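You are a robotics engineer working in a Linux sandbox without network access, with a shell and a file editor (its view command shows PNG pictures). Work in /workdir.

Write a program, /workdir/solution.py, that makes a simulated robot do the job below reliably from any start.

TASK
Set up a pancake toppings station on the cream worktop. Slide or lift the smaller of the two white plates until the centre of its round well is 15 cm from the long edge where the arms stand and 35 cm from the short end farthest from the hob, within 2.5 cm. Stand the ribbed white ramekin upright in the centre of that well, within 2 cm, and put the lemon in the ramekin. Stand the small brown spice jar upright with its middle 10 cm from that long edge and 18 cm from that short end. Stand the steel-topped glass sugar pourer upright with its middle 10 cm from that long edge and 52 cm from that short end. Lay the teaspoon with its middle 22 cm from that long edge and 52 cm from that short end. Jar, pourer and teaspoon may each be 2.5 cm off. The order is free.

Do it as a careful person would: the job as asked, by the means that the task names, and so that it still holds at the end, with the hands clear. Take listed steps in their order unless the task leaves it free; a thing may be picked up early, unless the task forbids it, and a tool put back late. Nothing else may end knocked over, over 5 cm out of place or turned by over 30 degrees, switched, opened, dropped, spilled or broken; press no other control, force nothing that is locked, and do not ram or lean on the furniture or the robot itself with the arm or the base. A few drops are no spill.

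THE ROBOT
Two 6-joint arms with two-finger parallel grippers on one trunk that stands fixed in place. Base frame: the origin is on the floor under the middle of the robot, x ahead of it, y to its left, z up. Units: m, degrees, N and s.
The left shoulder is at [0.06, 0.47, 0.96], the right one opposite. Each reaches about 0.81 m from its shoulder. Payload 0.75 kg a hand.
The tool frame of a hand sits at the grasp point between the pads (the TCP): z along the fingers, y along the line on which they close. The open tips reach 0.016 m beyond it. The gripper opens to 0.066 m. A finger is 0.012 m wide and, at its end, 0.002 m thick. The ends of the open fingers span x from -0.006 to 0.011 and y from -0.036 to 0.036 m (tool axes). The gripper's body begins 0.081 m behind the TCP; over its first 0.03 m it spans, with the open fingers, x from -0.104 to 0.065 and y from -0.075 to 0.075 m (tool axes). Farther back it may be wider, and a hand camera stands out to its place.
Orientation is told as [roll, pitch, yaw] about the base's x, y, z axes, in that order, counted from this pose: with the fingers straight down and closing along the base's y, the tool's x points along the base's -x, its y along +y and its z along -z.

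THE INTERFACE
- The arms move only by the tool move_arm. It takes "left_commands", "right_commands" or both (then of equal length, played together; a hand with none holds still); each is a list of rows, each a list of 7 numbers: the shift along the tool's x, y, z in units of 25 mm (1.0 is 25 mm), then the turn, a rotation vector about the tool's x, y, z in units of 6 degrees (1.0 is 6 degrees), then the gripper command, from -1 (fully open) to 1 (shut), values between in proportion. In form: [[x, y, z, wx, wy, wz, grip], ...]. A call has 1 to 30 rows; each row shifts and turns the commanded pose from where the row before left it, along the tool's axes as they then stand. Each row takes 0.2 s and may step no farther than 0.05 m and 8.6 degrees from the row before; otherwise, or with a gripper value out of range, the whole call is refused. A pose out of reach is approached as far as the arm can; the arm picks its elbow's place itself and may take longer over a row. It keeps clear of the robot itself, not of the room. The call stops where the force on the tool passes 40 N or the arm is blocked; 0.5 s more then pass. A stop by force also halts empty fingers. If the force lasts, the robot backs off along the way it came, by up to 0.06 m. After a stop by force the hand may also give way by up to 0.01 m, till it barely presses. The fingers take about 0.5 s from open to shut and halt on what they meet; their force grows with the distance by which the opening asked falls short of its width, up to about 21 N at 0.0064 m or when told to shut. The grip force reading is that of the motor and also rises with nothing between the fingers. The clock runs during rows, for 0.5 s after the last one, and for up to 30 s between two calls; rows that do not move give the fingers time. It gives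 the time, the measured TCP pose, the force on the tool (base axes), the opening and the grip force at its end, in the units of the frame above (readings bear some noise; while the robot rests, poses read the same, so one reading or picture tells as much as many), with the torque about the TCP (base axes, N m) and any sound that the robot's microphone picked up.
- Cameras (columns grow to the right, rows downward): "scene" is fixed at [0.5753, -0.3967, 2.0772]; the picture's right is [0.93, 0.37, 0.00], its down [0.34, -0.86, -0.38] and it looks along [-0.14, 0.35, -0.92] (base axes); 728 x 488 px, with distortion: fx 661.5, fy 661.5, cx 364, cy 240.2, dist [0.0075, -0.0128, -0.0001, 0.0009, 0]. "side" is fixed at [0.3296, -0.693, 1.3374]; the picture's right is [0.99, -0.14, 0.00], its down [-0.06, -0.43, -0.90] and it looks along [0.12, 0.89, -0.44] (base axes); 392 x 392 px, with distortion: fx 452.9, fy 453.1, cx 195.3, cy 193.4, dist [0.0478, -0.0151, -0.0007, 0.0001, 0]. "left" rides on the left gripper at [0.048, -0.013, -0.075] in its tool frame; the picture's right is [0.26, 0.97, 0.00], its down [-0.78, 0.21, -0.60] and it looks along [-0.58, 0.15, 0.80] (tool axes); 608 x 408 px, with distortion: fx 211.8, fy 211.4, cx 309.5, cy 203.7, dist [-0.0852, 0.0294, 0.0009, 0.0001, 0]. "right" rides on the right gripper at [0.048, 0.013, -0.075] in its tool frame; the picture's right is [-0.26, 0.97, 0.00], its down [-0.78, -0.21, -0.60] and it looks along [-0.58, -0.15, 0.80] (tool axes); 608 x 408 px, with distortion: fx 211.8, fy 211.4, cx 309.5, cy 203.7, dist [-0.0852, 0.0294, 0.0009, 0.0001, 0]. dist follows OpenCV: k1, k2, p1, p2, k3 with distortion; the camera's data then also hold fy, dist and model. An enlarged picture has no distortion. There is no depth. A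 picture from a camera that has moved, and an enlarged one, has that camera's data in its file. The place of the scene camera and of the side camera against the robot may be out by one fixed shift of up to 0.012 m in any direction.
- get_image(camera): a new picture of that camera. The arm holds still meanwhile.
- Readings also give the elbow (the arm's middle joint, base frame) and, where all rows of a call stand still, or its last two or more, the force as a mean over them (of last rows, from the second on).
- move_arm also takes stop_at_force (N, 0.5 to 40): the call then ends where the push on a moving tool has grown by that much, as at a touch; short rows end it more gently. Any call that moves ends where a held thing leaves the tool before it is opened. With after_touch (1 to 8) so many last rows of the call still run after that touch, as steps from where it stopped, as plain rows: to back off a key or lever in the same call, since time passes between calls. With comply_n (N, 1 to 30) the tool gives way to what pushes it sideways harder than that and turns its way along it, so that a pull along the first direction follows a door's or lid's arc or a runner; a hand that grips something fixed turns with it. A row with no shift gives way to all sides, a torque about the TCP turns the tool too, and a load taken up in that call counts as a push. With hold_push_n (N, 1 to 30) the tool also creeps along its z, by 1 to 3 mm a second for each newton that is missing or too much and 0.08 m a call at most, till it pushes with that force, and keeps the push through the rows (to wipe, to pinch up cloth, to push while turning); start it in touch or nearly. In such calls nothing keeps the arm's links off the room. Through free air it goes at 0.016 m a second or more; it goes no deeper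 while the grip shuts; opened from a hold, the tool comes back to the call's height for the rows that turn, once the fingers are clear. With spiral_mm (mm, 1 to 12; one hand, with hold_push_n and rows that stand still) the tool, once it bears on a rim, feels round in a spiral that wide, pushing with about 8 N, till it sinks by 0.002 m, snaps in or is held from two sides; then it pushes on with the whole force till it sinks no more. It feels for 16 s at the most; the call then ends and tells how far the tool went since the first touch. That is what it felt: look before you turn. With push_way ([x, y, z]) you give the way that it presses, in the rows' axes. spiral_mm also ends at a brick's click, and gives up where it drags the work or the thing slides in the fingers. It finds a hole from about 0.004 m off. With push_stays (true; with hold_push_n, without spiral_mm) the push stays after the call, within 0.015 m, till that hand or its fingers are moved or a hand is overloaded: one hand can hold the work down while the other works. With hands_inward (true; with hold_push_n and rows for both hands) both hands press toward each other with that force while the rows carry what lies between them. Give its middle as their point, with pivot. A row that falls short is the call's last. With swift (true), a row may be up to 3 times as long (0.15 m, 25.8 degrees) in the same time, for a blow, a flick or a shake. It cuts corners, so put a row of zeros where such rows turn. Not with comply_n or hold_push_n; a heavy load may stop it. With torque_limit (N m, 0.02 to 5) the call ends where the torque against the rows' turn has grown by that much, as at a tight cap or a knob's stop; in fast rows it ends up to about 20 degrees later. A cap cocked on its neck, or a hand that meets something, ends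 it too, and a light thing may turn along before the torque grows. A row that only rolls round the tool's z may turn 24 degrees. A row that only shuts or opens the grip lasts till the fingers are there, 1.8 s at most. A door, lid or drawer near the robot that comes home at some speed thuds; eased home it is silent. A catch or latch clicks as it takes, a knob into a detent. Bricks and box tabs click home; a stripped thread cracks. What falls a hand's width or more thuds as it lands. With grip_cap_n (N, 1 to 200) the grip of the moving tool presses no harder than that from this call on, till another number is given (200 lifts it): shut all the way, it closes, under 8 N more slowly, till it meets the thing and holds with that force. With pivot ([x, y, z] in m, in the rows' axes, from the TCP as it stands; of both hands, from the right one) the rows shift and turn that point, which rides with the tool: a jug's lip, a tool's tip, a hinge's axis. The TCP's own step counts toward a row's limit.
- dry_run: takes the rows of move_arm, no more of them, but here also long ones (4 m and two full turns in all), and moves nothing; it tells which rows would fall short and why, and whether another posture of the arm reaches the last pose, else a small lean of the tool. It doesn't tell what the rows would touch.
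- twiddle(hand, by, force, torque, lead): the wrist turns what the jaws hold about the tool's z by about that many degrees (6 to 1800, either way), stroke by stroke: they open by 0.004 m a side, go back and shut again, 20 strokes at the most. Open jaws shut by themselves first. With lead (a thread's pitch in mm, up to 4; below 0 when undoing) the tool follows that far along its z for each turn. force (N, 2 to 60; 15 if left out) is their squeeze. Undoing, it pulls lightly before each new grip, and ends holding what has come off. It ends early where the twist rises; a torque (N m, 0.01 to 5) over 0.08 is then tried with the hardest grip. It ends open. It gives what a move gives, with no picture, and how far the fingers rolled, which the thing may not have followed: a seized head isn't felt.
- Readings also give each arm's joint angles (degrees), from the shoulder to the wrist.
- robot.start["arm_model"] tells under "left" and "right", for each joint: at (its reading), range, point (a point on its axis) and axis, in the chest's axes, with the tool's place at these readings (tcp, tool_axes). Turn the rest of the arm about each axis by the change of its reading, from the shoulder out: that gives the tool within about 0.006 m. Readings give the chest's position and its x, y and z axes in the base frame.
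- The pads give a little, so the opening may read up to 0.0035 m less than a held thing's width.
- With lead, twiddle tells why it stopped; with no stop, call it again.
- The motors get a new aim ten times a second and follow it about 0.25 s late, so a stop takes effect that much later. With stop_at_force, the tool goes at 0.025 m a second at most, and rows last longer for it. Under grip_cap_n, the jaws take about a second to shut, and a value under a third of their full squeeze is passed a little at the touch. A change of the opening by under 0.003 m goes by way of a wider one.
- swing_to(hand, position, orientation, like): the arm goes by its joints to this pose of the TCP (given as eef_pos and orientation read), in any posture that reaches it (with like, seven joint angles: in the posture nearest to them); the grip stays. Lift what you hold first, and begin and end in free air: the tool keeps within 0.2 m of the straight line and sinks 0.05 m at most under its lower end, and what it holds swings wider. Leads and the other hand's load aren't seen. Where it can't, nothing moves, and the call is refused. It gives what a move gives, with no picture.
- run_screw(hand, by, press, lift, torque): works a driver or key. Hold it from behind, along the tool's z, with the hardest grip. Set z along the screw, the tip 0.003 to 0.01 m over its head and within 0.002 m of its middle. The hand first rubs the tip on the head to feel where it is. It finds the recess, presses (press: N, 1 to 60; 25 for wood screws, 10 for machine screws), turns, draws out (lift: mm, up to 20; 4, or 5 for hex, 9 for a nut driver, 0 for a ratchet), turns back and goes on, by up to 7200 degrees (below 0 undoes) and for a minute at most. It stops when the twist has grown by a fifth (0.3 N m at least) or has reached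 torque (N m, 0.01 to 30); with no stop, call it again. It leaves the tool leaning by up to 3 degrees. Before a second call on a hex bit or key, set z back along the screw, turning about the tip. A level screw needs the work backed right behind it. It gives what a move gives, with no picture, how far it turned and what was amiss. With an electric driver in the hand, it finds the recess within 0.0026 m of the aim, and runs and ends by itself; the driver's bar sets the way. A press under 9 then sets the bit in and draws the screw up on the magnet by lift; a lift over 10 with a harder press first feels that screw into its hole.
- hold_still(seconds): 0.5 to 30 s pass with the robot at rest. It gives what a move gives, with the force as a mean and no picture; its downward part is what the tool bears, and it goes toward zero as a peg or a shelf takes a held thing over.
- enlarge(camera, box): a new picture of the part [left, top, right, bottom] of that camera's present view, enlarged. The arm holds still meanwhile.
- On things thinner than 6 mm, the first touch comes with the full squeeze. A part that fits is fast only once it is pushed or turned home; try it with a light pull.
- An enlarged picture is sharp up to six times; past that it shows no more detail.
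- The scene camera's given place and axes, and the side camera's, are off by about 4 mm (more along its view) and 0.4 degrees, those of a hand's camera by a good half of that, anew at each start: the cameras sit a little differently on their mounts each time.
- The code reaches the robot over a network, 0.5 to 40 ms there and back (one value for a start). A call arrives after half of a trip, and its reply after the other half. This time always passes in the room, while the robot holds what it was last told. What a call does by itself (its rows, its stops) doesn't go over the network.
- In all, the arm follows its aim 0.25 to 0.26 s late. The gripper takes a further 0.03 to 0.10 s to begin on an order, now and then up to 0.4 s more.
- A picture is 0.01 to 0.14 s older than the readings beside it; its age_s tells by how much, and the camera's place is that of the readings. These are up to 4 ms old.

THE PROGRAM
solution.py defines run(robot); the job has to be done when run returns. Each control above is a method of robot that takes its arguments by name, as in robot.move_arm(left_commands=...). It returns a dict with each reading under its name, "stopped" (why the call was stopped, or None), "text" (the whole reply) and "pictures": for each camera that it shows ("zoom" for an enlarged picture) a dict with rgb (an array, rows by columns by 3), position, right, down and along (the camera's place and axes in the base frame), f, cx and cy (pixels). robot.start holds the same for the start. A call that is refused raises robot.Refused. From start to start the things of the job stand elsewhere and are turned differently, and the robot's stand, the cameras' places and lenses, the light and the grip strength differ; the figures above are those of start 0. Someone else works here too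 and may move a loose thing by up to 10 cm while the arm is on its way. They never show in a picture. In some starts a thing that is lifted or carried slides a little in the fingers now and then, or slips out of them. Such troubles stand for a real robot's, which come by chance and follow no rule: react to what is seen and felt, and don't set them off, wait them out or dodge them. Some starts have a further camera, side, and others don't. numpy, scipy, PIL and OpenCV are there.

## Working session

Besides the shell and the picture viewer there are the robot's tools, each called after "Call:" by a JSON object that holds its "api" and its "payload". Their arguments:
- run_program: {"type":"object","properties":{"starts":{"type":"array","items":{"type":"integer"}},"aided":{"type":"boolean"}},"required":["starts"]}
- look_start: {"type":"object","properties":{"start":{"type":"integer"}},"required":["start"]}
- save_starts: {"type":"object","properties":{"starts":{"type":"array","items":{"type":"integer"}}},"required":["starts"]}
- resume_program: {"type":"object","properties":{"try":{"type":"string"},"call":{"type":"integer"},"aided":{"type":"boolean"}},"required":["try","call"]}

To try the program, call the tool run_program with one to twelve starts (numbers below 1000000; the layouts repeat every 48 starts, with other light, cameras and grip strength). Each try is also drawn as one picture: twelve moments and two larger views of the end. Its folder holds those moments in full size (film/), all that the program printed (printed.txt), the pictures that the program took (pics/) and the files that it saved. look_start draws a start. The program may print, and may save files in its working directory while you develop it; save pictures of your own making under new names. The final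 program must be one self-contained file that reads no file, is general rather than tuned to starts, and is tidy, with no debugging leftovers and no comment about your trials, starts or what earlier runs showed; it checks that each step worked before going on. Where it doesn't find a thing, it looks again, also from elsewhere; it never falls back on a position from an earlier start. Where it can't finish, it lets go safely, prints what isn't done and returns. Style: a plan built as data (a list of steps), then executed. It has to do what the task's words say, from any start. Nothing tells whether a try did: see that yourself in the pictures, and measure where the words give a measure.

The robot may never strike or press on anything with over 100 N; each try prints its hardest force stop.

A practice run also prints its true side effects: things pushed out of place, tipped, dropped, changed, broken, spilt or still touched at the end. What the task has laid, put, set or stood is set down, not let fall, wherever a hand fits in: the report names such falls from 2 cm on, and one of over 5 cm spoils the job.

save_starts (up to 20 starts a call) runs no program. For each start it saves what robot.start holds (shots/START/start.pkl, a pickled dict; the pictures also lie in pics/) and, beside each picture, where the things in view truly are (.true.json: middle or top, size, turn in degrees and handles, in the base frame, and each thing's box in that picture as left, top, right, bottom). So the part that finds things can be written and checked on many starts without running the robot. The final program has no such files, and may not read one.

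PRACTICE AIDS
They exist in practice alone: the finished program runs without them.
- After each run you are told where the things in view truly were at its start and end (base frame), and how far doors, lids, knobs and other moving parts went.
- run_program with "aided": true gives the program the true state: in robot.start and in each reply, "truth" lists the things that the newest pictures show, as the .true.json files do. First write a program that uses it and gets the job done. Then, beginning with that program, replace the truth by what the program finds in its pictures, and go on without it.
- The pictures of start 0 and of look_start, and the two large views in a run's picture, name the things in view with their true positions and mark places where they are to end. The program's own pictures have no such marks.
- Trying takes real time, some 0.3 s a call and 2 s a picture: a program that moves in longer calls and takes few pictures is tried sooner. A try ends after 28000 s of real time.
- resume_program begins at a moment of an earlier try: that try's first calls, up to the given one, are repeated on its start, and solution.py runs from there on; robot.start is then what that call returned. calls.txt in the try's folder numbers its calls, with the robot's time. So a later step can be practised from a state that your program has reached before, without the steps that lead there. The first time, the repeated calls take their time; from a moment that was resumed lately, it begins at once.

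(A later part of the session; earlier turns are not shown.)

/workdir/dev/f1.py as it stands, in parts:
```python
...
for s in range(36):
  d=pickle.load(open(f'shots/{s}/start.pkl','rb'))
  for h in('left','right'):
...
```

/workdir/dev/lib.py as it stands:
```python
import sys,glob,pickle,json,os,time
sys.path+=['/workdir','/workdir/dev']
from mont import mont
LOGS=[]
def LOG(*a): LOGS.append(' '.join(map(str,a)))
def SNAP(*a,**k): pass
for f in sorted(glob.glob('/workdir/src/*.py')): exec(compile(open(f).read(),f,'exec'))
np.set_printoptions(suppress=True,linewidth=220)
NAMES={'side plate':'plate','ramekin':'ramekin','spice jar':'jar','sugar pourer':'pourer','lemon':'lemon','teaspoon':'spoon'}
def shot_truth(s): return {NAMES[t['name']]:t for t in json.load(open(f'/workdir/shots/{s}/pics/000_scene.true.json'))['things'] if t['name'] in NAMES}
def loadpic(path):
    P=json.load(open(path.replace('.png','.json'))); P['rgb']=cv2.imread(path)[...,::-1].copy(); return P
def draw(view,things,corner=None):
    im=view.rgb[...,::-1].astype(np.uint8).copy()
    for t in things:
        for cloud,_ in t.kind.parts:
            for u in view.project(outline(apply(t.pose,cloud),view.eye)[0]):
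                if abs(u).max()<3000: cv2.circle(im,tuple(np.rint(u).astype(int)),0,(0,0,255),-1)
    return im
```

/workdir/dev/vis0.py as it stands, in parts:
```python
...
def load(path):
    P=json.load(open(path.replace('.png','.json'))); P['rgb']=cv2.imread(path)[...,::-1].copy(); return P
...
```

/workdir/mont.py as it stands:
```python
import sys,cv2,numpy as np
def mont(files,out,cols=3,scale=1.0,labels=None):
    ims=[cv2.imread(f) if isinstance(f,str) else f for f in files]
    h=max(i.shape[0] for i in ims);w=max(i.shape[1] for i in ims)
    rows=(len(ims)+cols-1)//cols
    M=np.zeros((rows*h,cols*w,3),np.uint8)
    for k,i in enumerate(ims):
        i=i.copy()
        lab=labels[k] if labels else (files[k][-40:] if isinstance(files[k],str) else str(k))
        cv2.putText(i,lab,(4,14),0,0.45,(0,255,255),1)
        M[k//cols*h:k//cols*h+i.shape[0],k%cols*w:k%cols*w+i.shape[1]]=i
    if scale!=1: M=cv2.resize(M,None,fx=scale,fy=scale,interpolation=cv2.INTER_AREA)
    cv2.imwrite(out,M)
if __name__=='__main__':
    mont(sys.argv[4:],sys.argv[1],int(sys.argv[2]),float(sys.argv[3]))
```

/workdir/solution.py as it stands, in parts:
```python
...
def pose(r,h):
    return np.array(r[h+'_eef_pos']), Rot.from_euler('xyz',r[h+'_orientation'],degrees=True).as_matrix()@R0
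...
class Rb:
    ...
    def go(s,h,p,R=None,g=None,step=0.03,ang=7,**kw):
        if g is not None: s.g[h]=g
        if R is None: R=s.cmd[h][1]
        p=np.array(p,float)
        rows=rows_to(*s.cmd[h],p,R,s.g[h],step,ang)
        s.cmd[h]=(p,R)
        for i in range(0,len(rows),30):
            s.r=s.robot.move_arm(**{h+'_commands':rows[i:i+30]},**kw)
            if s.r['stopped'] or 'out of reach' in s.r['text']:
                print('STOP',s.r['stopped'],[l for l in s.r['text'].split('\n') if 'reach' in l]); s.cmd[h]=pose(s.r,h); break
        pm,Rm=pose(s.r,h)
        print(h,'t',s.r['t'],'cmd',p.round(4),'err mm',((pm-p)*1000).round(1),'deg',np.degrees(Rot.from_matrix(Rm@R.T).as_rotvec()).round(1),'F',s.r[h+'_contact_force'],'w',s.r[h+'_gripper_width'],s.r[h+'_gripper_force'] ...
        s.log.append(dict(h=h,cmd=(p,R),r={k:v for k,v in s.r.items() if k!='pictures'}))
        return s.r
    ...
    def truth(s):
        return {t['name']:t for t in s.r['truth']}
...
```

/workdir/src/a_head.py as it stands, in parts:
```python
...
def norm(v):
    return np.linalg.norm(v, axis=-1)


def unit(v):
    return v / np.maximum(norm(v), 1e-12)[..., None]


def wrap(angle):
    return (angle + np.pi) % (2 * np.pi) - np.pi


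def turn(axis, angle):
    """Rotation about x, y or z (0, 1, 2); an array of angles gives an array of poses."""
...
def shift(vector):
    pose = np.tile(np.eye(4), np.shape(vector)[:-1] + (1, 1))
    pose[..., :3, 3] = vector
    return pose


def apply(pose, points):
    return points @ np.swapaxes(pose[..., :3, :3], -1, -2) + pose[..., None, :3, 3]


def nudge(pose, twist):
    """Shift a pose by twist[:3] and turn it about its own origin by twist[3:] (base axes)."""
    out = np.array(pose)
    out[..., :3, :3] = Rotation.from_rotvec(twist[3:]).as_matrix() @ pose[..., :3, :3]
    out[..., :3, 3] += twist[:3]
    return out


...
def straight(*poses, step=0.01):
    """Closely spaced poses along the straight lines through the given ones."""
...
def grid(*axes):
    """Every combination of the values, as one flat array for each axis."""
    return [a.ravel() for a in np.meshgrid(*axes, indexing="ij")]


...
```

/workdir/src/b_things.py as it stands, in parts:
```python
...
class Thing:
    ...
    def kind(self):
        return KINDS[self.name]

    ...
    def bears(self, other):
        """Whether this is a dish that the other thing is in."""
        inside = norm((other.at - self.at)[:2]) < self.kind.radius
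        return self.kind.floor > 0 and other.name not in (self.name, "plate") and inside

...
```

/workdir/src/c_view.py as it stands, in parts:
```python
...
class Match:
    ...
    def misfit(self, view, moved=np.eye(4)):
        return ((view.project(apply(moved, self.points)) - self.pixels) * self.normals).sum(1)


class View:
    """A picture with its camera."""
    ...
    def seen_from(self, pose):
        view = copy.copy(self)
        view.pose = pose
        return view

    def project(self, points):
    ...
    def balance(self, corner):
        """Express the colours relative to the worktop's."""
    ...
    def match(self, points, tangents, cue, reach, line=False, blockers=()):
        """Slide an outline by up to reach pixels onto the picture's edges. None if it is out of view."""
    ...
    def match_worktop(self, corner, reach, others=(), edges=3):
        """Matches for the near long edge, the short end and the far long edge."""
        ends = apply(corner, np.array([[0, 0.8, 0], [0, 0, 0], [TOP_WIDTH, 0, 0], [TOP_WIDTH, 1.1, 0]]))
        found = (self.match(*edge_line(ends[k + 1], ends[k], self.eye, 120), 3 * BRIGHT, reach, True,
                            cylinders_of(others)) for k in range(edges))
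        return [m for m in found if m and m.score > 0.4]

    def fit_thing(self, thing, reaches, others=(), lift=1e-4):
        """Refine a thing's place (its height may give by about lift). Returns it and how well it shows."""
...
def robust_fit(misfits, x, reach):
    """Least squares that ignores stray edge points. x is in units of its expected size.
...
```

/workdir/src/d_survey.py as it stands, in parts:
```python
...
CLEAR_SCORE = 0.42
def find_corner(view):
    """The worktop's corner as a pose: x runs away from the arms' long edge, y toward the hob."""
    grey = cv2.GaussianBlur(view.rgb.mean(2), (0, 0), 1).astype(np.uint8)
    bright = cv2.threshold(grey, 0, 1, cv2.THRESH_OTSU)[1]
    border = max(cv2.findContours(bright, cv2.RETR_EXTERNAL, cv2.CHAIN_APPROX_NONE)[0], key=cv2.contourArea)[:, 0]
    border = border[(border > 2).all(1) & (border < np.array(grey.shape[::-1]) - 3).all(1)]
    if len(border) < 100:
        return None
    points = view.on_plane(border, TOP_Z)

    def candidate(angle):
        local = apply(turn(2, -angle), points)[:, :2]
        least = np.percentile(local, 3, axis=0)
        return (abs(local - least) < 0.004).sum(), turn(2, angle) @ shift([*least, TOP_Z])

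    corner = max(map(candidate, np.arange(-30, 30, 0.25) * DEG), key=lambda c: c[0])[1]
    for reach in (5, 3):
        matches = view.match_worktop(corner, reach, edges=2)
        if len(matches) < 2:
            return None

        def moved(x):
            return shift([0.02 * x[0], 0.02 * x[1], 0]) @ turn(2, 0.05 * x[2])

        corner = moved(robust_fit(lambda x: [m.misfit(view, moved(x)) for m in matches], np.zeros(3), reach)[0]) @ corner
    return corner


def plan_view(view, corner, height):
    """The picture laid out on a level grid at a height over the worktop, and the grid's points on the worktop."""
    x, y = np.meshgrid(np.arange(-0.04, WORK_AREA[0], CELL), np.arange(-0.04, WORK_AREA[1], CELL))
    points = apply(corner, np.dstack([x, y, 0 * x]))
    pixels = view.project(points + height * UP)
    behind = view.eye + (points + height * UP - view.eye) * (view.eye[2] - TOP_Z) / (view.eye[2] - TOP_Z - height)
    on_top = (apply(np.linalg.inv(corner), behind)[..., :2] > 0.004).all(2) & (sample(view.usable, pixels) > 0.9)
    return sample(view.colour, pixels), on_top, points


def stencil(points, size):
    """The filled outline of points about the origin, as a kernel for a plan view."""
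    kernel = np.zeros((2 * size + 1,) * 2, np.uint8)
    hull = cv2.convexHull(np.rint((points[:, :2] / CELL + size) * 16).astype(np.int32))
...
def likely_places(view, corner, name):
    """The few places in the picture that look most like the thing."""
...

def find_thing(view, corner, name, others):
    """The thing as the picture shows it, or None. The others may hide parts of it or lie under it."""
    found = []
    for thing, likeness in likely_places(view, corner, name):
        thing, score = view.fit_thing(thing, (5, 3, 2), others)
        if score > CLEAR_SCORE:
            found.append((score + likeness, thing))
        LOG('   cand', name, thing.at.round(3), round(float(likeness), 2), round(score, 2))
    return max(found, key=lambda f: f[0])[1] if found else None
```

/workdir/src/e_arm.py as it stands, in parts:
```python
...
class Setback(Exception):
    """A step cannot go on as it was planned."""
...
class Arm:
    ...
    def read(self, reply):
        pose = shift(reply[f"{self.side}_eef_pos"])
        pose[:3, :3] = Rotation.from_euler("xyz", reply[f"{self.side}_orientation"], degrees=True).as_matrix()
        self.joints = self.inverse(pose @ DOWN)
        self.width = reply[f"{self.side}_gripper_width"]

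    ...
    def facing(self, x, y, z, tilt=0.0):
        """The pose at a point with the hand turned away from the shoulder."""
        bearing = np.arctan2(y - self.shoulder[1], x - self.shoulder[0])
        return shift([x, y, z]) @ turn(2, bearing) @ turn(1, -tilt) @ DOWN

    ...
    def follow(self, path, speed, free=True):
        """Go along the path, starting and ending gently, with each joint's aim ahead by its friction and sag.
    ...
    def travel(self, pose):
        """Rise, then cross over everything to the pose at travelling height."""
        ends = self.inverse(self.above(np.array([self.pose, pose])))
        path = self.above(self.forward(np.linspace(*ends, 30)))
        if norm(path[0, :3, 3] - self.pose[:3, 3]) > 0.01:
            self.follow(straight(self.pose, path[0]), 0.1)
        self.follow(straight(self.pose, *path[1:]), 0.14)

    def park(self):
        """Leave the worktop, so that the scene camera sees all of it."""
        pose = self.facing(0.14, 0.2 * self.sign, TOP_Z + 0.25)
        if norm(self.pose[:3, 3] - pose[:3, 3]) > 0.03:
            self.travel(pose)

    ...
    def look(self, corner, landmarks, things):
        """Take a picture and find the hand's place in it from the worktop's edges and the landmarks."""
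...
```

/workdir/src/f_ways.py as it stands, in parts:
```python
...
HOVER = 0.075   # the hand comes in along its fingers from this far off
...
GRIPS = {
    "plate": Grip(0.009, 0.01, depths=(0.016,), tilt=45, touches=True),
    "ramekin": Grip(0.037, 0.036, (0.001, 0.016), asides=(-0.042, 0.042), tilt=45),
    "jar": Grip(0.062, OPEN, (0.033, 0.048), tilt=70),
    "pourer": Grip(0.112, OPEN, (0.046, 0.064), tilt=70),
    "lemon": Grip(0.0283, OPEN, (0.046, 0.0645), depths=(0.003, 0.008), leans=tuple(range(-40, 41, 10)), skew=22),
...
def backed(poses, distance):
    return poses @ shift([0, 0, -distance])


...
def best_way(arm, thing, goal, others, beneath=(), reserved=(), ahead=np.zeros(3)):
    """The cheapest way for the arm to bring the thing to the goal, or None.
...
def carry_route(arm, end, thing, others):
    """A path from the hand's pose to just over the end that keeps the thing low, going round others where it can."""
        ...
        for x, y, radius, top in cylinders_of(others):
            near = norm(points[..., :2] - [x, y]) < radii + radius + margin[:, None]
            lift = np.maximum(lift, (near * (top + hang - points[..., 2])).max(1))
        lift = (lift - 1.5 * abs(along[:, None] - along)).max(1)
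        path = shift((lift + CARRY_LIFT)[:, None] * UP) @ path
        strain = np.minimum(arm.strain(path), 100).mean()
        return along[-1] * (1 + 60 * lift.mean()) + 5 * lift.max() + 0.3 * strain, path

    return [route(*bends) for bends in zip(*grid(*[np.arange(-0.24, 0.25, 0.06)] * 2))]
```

```bash
cd /workdir && python3 - <<'E'
p='/workdir/src/d_survey.py'; s=open(p).read()
a=s.index("    for reach in (5, 3):\n        matches = view.match_worktop"); b=s.index("def plan_view")
s=s[:a]+'''
    def moved(x):
        return shift([0.02 * x[0], 0.02 * x[1], 0]) @ turn(2, 0.05 * x[2])

    def seen(x):
        return view.seen_from(nudge(view.pose, np.array([0, 0, 0.01 * x[3], 0.004 * x[4], 0.004 * x[5], 0])))

    x = np.zeros(6)
    for reach in (8, 3):
        if len(seen(x).match_worktop(moved(x) @ corner, reach, edges=2)) < 2:
            return None
        matches = seen(x).match_worktop(moved(x) @ corner, reach)
        back = np.linalg.inv(moved(x))
        x = robust_fit(lambda y: [m.misfit(seen(y), moved(y) @ back) for m in matches], x, reach)[0]
    LOG('corner', (moved(x) @ corner)[:3, 3].round(4), x.round(2), len(matches))
    view.pose = seen(x).pose
    return moved(x) @ corner


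'''+s[b:]
s=s.replace('''x runs away from the arms' long edge, y toward the hob."""''','''x runs away from the arms' long edge, y toward the hob.

    The view's camera is corrected on the way, so that the worktop is square and of its true width.
    """''')
a=s.index("def find_thing")
s=s[:a]+'''def rest_height(thing, others):
    return max([TOP_Z] + [t.at[2] + t.kind.floor for t in others if t.bears(thing)])


def find_thing(view, corner, name, others):
    """The thing as the picture shows it, or None. The others may hide parts of it or lie under it."""
    found = []
    for thing, likeness in likely_places(view, corner, name):
        ray = view.eye - thing.at
        thing.at = thing.at + ray / ray[2] * (rest_height(thing, others) - TOP_Z)
        thing, score = view.fit_thing(thing, (5, 3, 2), others)
        if score > CLEAR_SCORE:
            found.append((score + likeness, thing))
        LOG('   cand', name, thing.at.round(3), round(float(likeness), 2), round(score, 2))
    return max(found, key=lambda f: f[0])[1] if found else None


'''
open(p,'w').write(s)
p='/workdir/src/f_ways.py'; s=open(p).read()
s=s.replace("    return [route(*bends) for bends in zip(*grid(*[np.arange(-0.24, 0.25, 0.06)] * 2))]\n","    return min(map(route, *grid(*[np.arange(-0.24, 0.25, 0.06)] * 2)), key=lambda r: r[0])[1]\n")
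open(p,'w').write(s)
E
cat > src/g_job.py <<'E'
# ---------------------------------------------------------------- doing the job

class Station:
    """The robot at the worktop, and what it knows of the things there."""

    def __init__(self, robot):
        self.robot = robot
        self.arms = [Arm(robot, "left"), Arm(robot, "right")]
        self.scene = None
        self.corner = None
        self.things = {}

    def others(self, name):
        return [t for t in self.things.values() if t.name != name]

    # -- seeing

    def survey(self):
        """With the hands out of the way, find the worktop and the things anew."""
        self.things = {}
        for arm in self.arms:
            arm.park()
        if self.corner is None:
            self.scene = View(self.robot.get_image(camera="scene")["pictures"]["scene"])
            self.corner = find_corner(self.scene)
        if self.corner is None:
            raise Setback("the worktop's corner is not to be seen")
        area = np.column_stack(grid((0, WORK_AREA[0]), (0, WORK_AREA[1]), (0, 0.1)))
        pixels = self.scene.project(apply(self.corner, area)).clip(0, self.scene.rgb.shape[1::-1])
        box = [int(v) for v in (*pixels.min(0), *pixels.max(0))]
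        view = View(self.robot.enlarge(camera="scene", box=box)["pictures"]["zoom"]).seen_from(self.scene.pose)
        view.balance(self.corner)
        self.seek(view)
        SNAP(view, list(self.things.values()))
        CHECK(self, *self.things.values())

    def seek(self, view):
        for name in KINDS:
            if name not in self.things and (thing := find_thing(view, self.corner, name, self.others(name))):
                self.things[name] = thing

    def overview(self, arm):
        arm.grip(OPEN)
        x, y, _ = apply(self.corner, np.array([[0.04, 0.35 + 0.2 * arm.sign, 0]]))[0]
        arm.travel(arm.facing(x, y, TOP_Z + 0.23, 10 * DEG))
        return arm.look(self.corner, self.others(None), self.others(None))

    def sight(self, arm, name):
        """Look at a thing with the hand camera and return where it is."""
        others = self.others(name)
        view = arm.look(self.corner, others, self.others(None))
        thing, score = view.fit_thing(self.things[name], (14, 5, 3), others, lift=0.003)
        LOG('  sight', name, 'moved', ((thing.at - self.things[name].at) * 1000).round(1), round((thing.yaw - self.things[name].yaw) / DEG), 'score', round(score, 2))
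        CHECK(self, thing)
        if score < CLEAR_SCORE:
            raise Setback(f"the {name} is not where it was")
        self.things[name] = thing
        return thing

    # -- handling

    def reach_for(self, way, name):
        """Bring the open hand to a thing, looking at it on the way in."""
        arm, planned = way.arm, self.things[name]
        arm.grip(OPEN)
        if arm.looked_at is None:
            self.overview(arm)
        take = way.take
        arm.travel(backed(take, HOVER))
        for back in (HOVER, 0.04, 0.0):
            thing = self.sight(arm, name)
            take = shift(thing.at - planned.at) @ way.take
            if back == 0:
                arm.grip(GRIPS[name].opening)
                arm.go(backed(take, 0.018), 0.04, within=0.0015)
            else:
                arm.go(backed(take, back))
        if GRIPS[name].touches:
            arm.follow(straight(arm.pose, take), 0.03, free=False)
        else:
            arm.go(take, 0.03, within=0.004)
        return thing

    def touch_down(self, arm, pose, lag=0.003):
        """Lower the hand past the pose until it stays behind its aim, borne by what it has met."""
        for depth in (0.005, 0.01, 0.015):
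            aim = shift(-depth * UP) @ pose
            arm.follow(straight(arm.pose, aim), 0.02, free=False)
            if arm.pose[2, 3] - aim[2, 3] > lag:
                return

    def withdraw(self, arm):
        arm.go(backed(arm.pose, HOVER), 0.05)

    def slide(self, way, name, goal):
        arm = way.arm
        thing = self.reach_for(way, name)
        self.touch_down(arm, arm.pose)
        start = shift(-0.012 * UP) @ arm.pose
        arm.follow(straight(arm.pose, start), 0.02, free=False)
        arm.follow(straight(start, shift((goal - thing.at) * [1, 1, 0]) @ start), 0.04, free=False)
        PEEK(arm)
        arm.go(shift(0.04 * UP) @ arm.pose, 0.05)

    def carry(self, way, name, goal):
        arm, grip = way.arm, GRIPS[name]
        thing = self.reach_for(way, name)
        PEEK(arm)
        arm.grip(0)
        if not grip.held[0] < arm.width < grip.held[1]:
            arm.grip(grip.opening)
            self.withdraw(arm)
            raise Setback(f"the fingers did not get the {name}")
        route = carry_route(arm, way.put, thing, self.others(name))
        LOG('  route lift', ((route[::5, 2, 3] - arm.pose[2, 3]) * 1000).round())
        arm.go(route[0], 0.04, within=0.004)
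        PEEK(arm)
        arm.follow(straight(arm.pose, *route[1:]), 0.07)
        others = self.others(name)
        arm.look(self.corner, others, others)
        arm.go(shift(0.01 * UP) @ way.put, 0.03, within=0.004)
        self.touch_down(arm, way.put)
        PEEK(arm)
        arm.grip(grip.opening)
        self.withdraw(arm)


@dataclass(frozen=True)
class Step:
    name: str
    skill: object
    place: object       # distances from the long edge and from the short end, or the dish that it goes in
    tolerance: float

    def goal(self, station):
        if isinstance(self.place, str):
            dish = station.things[self.place]
            return dish.at + dish.kind.floor * UP
        return apply(station.corner, np.array([[*self.place, 0]]))[0]


PLAN = [
    Step("plate", Station.slide, (0.15, 0.35), 0.025),
    Step("ramekin", Station.carry, "plate", 0.02),
    Step("jar", Station.carry, (0.10, 0.18), 0.025),
    Step("lemon", Station.carry, "ramekin", 0.025),
    Step("pourer", Station.carry, (0.10, 0.52), 0.025),
    Step("spoon", Station.carry, (0.22, 0.52), 0.025),
]


def run(robot):
    station = Station(robot)
    for step in PLAN:
        try:
            station.survey()
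            thing, goal = station.things[step.name], step.goal(station)
            others = station.others(step.name)
            beneath = [t for t in others if t.bears(replace(thing, at=goal))]
            ahead = 0.035 * unit(goal - thing.at) * (step.name == "plate")
            ways = [w for arm in station.arms if (w := best_way(arm, thing, goal, others, beneath, ahead=ahead))]
            LOG('STEP', step.name, len(ways))
            if ways:
                step.skill(station, min(ways, key=lambda w: w.cost), step.name, goal)
        except (Setback, KeyError) as trouble:
            LOG('SETBACK', step.name, repr(trouble))
            for arm in station.arms:
                arm.grip(OPEN)
    station.survey()
E
cat > dev/devtail.py <<'E'


# ================= development only
import pickle, traceback, time
np.set_printoptions(suppress=True, linewidth=250)
_N={'side plate':'plate','ramekin':'ramekin','spice jar':'jar','sugar pourer':'pourer','lemon':'lemon','teaspoon':'spoon'}
class _D: f=None; truth={}; n=0; t=0; c0=None; fmax=0; snaps=[]
def LOG(*a):
    _D.f.write(f'{_D.n:3d} {_D.t:5.0f} '+' '.join(map(str,a))+'\n'); _D.f.flush()
def SNAP(view,things):
    _D.snaps.append(dict(n=_D.n,pose=view.pose,things=[(t.name,t.at,t.yaw) for t in things],truth=dict(_D.truth),usable=np.packbits(view.usable>0)))
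def PEEK(arm):
    if _D.c0 is None: return
    arm.robot.get_image(camera=arm.side)
    near=min(_D.truth,key=lambda k:norm(np.array(_D.truth[k]['centre'])-arm.pose[:3,3])); T=_D.truth[near]
    LOG('  peek',near,T['centre'],'tilt',T.get('tilt'),'yaw',T.get('yaw'),T.get('foot_top_z'),'hand',(arm.pose[:3,3]+_D.off).round(3),'w',arm.width)
def CHECK(st,*things):
    _D.corner=st.corner
    o=[]
    for t in things:
        loc=apply(np.linalg.inv(st.corner),t.at[None])[0]; s=f'{t.name} {(loc*1000).round().astype(int)}'
        if _D.c0 is not None and t.name in _D.truth:
            _D.off=np.r_[_D.c0+[.2,.3]-apply(st.corner,np.array([[.2,.3,0]]))[0,:2],0]
            T=_D.truth[t.name]; s+=f' e{((loc[:2]-(T["centre"][:2]-_D.c0))*1000).round().astype(int)}'
            if t.kind.discs: s+=f' y{wrap(2*(t.yaw-T["yaw"]*DEG))/2/DEG:.0f}'
        o.append(s)
    LOG('  CHECK' if len(things)==1 else 'SURVEY',*o)
class _Spy:
    def __init__(s,r):
        s._r=r; s.start=r.start; s.Refused=r.Refused; s._see(r.start)
        if 'plate' in _D.truth: _D.c0=np.array(_D.truth['plate']['centre'][:2])-[.11,.45]
    def _see(s,r):
        _D.t=r.get('t',_D.t)
        for t in r.get('truth') or []:
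            if t['name'] in _N: _D.truth[_N[t['name']]]=t
        for h in('left','right'):
            f=norm(np.array(r.get(h+'_contact_force',[0.])))
            if f>33: LOG('  force',h,round(f))
        if r.get('stopped'): LOG('STOPPED',r['stopped'])
        for l in r.get('text','').split('\n'):
            if 'sound' in l or 'heard' in l: LOG('SOUND',l)
    def __getattr__(s,k):
        def call(**kw):
            r=getattr(s._r,k)(**kw); _D.n+=1; s._see(r); return r
        return call
_run=run
def run(robot):
    _D.f=open('log.txt','w')
    try: _run(_Spy(robot))
    except Exception: LOG('CRASH',traceback.format_exc()); print(traceback.format_exc())
    pickle.dump(dict(snaps=_D.snaps,corner=getattr(_D,'corner',None),c0=_D.c0),open('snaps.pkl','wb'))
E
cat > build.py <<'E'
import sys,glob,re
s=''.join(open(f).read() for f in sorted(glob.glob('/workdir/src/*.py')))
if 'final' in sys.argv: s=''.join(l for l in s.splitlines(True) if not re.match(r'\s*(LOG|SNAP|CHECK|PEEK)\(',l))
else: s+=open('/workdir/dev/devtail.py').read()
compile(s,'s','exec'); open('/workdir/solution.py','w').write(s); print(len(s.splitlines()),'lines')
E
python3 build.py; sed -i 's/^def SNAP.*/def SNAP(*a,**k): pass\nCHECK=PEEK=SNAP/' dev/lib.py
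cat > dev/p1.py <<'E'
from lib import *
class R: pass
for s in map(int,sys.argv[1:]) if sys.argv[1:] else range(36):
    r=R(); r.start=pickle.load(open(f'shots/{s}/start.pkl','rb')); st=Station(r); T=shot_truth(s)
    st.corner=shift([*(np.array(T['plate']['centre'][:2])-[.11,.45]),.85])
    st.things={n:Thing(n,np.r_[t['centre'][:2],.85],t['yaw']*DEG*bool(KINDS[n].discs)) for n,t in T.items()}; out=''; t0=time.time(); LOGS.clear()
    for step in PLAN:
        thing,goal=st.things[step.name],step.goal(st); others=st.others(step.name)
        beneath=[t for t in others if t.bears(replace(thing,at=goal))]; ahead=0.035*unit(goal-thing.at)*(step.name=='plate')
        ways=[w for arm in st.arms if (w:=best_way(arm,thing,goal,others,beneath,ahead=ahead))]
        out+=f' {step.name[:3]} '+('/'.join(f'{w.arm.side[0]}{w.cost:.1f}' for w in ways) or 'NONE').ljust(10); thing.at=goal
    print(s,out,round(time.time()-t0,1))
    if sys.argv[1:]: print('\n'.join(LOGS))
E
python3 dev/p1.py; python3 dev/p1.py 0 4
```

```text
1090 lines
0  pla l0.1/r0.7  ram l2.3/r0.5  jar r0.0       lem r1.1       pou l0.0       spo l1.9       0.7
1  pla NONE       ram r0.1       jar r0.0       lem r0.2       pou l0.8       spo l1.6       0.7
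2  pla NONE       ram r0.1       jar r0.0       lem r1.5       pou l0.0       spo NONE       0.6
3  pla l1.6/r0.0  ram r0.0       jar r0.1       lem r0.2       pou l0.0/r1.8  spo l7.3       0.6
4  pla l0.9/r0.2  ram r0.0       jar r0.0       lem r1.8       pou l0.1       spo NONE       0.6
5  pla l0.3/r0.3  ram r0.1       jar r0.0       lem r0.6       pou l0.0       spo l1.6       0.6
6  pla l0.7/r0.1  ram r0.0       jar r0.0       lem r0.3       pou l0.4       spo l1.2       0.6
7  pla NONE       ram r0.8       jar r1.1       lem r1.1       pou l0.0       spo l1.4       0.6
8  pla l0.1/r0.7  ram l1.6/r0.5  jar l3.5/r0.0  lem r1.2       pou l0.0       spo l1.6       0.6
9  pla l0.3/r0.3  ram r0.1       jar r0.0       lem r0.6       pou l0.0       spo l1.1       0.6
10  pla l1.8/r1.8  ram r0.8       jar r0.0       lem r1.4       pou l0.0       spo NONE       0.5
11  pla l0.3/r0.3  ram r0.1       jar r0.0       lem r1.3       pou l0.0       spo l1.5       0.6
12  pla l0.7/r0.1  ram r0.0       jar r0.0       lem r0.3       pou l0.0       spo NONE       0.6
13  pla l0.1/r0.8  ram l0.9/r1.9  jar r0.0       lem r1.3       pou l0.0       spo l1.3       0.6
14  pla NONE       ram r0.4       jar r0.0       lem r2.3       pou l0.1       spo l3.7       0.6
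15  pla r1.7       ram r0.0       jar r0.0       lem r0.5       pou l1.2       spo NONE       0.6
16  pla NONE       ram r0.0       jar r0.0       lem r0.2       pou l1.1       spo NONE       0.7
17  pla l0.7/r0.1  ram r0.0       jar r0.0       lem r0.3       pou l0.0       spo l1.2       0.7
18  pla l0.1/r0.8  ram l1.1/r0.4  jar r0.0       lem r1.3       pou l0.4       spo l1.7       0.6
19  pla NONE       ram r0.0       jar r0.0       lem r0.5       pou l0.0       spo l1.2       0.6
20  pla l1.6/r0.1  ram r0.0       jar r0.0       lem r0.2       pou l0.0       spo l2.3       0.7
21  pla NONE       ram r0.0       jar r0.0       lem r0.3       pou l0.0       spo NONE       0.5
22  pla NONE       ram r0.0       jar r0.1       lem r0.3       pou l0.1       spo l3.2       0.6
23  pla NONE       ram r0.0       jar r0.0       lem r0.3       pou l0.0       spo NONE       0.7
24  pla NONE       ram r0.1       jar r0.0       lem r0.9       pou l0.0       spo NONE       0.6
25  pla l0.3/r0.3  ram r0.1       jar r0.0       lem r0.7       pou l0.3       spo NONE       0.5
26  pla NONE       ram r0.1       jar r0.0       lem r2.2       pou l0.3       spo NONE       0.5
27  pla l0.1/r0.7  ram r0.5       jar r0.0       lem r1.2       pou l0.2       spo l1.7       0.7
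28  pla l0.7/r0.1  ram r0.0       jar r0.0       lem r0.3       pou l0.1       spo NONE       0.6
29  pla l0.8/r0.2  ram r0.0       jar r0.0       lem r0.3       pou l0.8       spo l3.2       0.7
30  pla l0.3/r0.3  ram r0.1       jar r0.0       lem r0.6       pou l0.7       spo NONE       0.6
31  pla NONE       ram r0.0       jar r0.0       lem r0.3       pou l0.5       spo l2.9       0.6
32  pla l1.6/r0.0  ram r0.0       jar r0.0       lem r0.2       pou l0.0/r1.1  spo l3.2       0.7
33  pla l0.7/r0.1  ram r0.0       jar r0.0       lem r0.2       pou l0.5       spo l1.8       0.7
34  pla NONE       ram r0.1       jar r0.1       lem r1.6       pou l0.6       spo l2.2       0.6
35  pla NONE       ram r0.0       jar r0.0       lem r0.4       pou l0.2       spo l6.1       0.6
0  pla l0.1/r0.7  ram l2.3/r0.5  jar r0.0       lem r1.1       pou l0.0       spo l1.9       0.6
   way plate l cost 0.12 0.06 0.06 ('b/t/l/a/d', (310), (15), (0), (0.0), (0.016)) ('b/t/l/a/d', (310), (15), (0), (0.0), (0.016)) [-43. -53.  79.  -2.  48.   8.] [-48. -32.  43.  -1.  64.   2.]
   way plate r cost 0.72 0.39 0.33 ('b/t/l/a/d', (60), (35), (0), (0.0), (0.016)) ('b/t/l/a/d', (50), (35), (0), (0.0), (0.016)) [ 58. -26.  37.   2.  44.  -3.] [ 51. -40.  63.  -1.  32.   1.]
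   way ramekin l cost 2.3 1.36 0.75 ('b/t/l/a/d', (280), (45), (0), (-0.042), (0.0)) ('b/t/l/a/d', (280), (45), (0), (-0.042), (0.0)) [-55. -17.  21. -24.  47.  35.] [-42. -53.  86. -57.  32.  82.]
   way ramekin r cost 0.52 0.1 0.42 ('b/t/l/a/d', (10), (20), (0), (-0.042), (0.0)) ('b/t/l/a/d', (20), (20), (0), (-0.042), (0.0)) [ 38. -56.  83. -13.  46.  36.] [ 53. -27.  30. -11.  71.  35.]
   way jar r cost 0.01 0.01 0.0 ('b/t/l/a/d', (70), (5), (0), (0.0), (0.0)) ('b/t/l/a/d', (90), (5), (0), (0.0), (0.0)) [ 23. -39.  46.   4.  79. -48.] [ 45. -51.  68.   4.  70. -47.]
   way lemon r cost 1.11 0.33 0.28 ('b/t/l/a/d', (180), (45), (0), (0.0), (0.003)) ('b/t/l/a/d', (210), (25), (0), (0.0), (0.003)) [ 37. -26.  39. -22.  35.  31.] [ 54. -29.  33.  -2.  61.   5.]
   way pourer l cost 0.01 0.01 0.0 ('b/t/l/a/d', (10), (5), (0), (0.0), (0.0)) ('b/t/l/a/d', (350), (5), (0), (0.0), (0.0)) [-19. -44.  46.   2.  84. -29.] [-37. -67.  82.   2.  70. -28.]
   way spoon l cost 1.91 1.03 0.82 ('b/t/l/a/d', (20), (40), (-6), (0.0), (0.016)) ('b/t/l/a/d', (10), (40), (-6), (0.0), (0.016)) [-26. -23.  34. -37.  57.  57.] [-14. -46.  78. -49.  55.  92.]
4  pla l0.9/r0.2  ram r0.0       jar r0.0       lem r1.8       pou l0.1       spo NONE       0.6
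   way plate l cost 0.86 0.33 0.49 ('b/t/l/a/d', (330), (35), (0), (0.0), (0.016)) ('b/t/l/a/d', (320), (35), (0), (0.0), (0.016)) [-57. -47.  77.  29.  32. -48.] [-57. -27.  38.  13.  45. -23.]
   way plate r cost 0.25 0.07 0.18 ('b/t/l/a/d', (50), (15), (0), (0.0), (0.016)) ('b/t/l/a/d', (40), (15), (0), (0.0), (0.016)) [ 54. -32.  42.  -1.  65.   4.] [ 44. -43.  63.  -1.  55.   5.]
   way ramekin r cost 0.0 0.0 0.0 ('b/t/l/a/d', (70), (0), (0), (0.042), (0.0)) ('b/t/l/a/d', (100), (0), (0), (0.042), (0.0)) [ 25. -61.  88.   0.  62. -45.] [ 50. -37.  45.   0.  81. -50.]
   way jar r cost 0.02 0.01 0.01 ('b/t/l/a/d', (40), (10), (0), (0.0), (0.0)) ('b/t/l/a/d', (50), (10), (0), (0.0), (0.0)) [ 24. -39.  48.   3.  72. -17.] [ 35. -67.  93.   3.  54. -16.]
   way lemon r cost 1.76 1.57 0.07 ('b/t/l/a/d', (190), (-25), (-20), (0.0), (0.003)) ('b/t/l/a/d', (160), (10), (0), (0.0), (0.003)) [ 33. -20.  24. -25.  66. -86.] [ 44. -33.  39.   8.  79. -56.]
   way pourer l cost 0.13 0.06 0.06 ('b/t/l/a/d', (340), (25), (0), (0.0), (0.0)) ('b/t/l/a/d', (320), (25), (0), (0.0), (0.0)) [-30. -42.  46.   5.  61. -12.] [-47. -66.  85.   4.  47.  -9.]
```

Call:
{"api": "run_program", "payload": {"starts": [0], "aided": true}}

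```text
start 0: the program ran to its end; ended at 177 s after 115 calls; force stops 1, the hardest at 40 N; side effects: none; picture: runs/005_start0/film.png
truly, at the start (base frame, m): side plate middle [0.41, 0.15, 0.86], turned 180.0 degrees; island worktop top [0.68, 0.5, 0.85], turned 180.0 degrees; ramekin middle [0.461, -0.147, 0.873], turned 164.0 degrees; spice jar middle [0.56, -0.251, 0.9], turned -72.0 degrees; sugar pourer middle [0.568, 0.306, 0.917], turned 97.0 degrees; lemon middle [0.649, -0.085, 0.878], turned -161.0 degrees; teaspoon middle [0.609, 0.085, 0.857], turned -90.0 degrees; lid middle [0.56, -0.251, 0.944], turned -72.0 degrees
truly, at the end (base frame, m): side plate middle [0.453, 0.046, 0.86], turned -179.0 degrees; island worktop top [0.68, 0.5, 0.85], turned 180.0 degrees; ramekin middle [0.466, -0.097, 0.873], turned 150.0 degrees; spice jar middle [0.56, -0.251, 0.9], turned -72.0 degrees; sugar pourer middle [0.623, 0.312, 0.917], turned 97.0 degrees; lemon middle [0.643, -0.089, 0.878], turned -160.0 degrees; teaspoon middle [0.503, 0.221, 0.857], turned -74.0 degrees; lid middle [0.56, -0.251, 0.944], turned -72.0 degrees
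```

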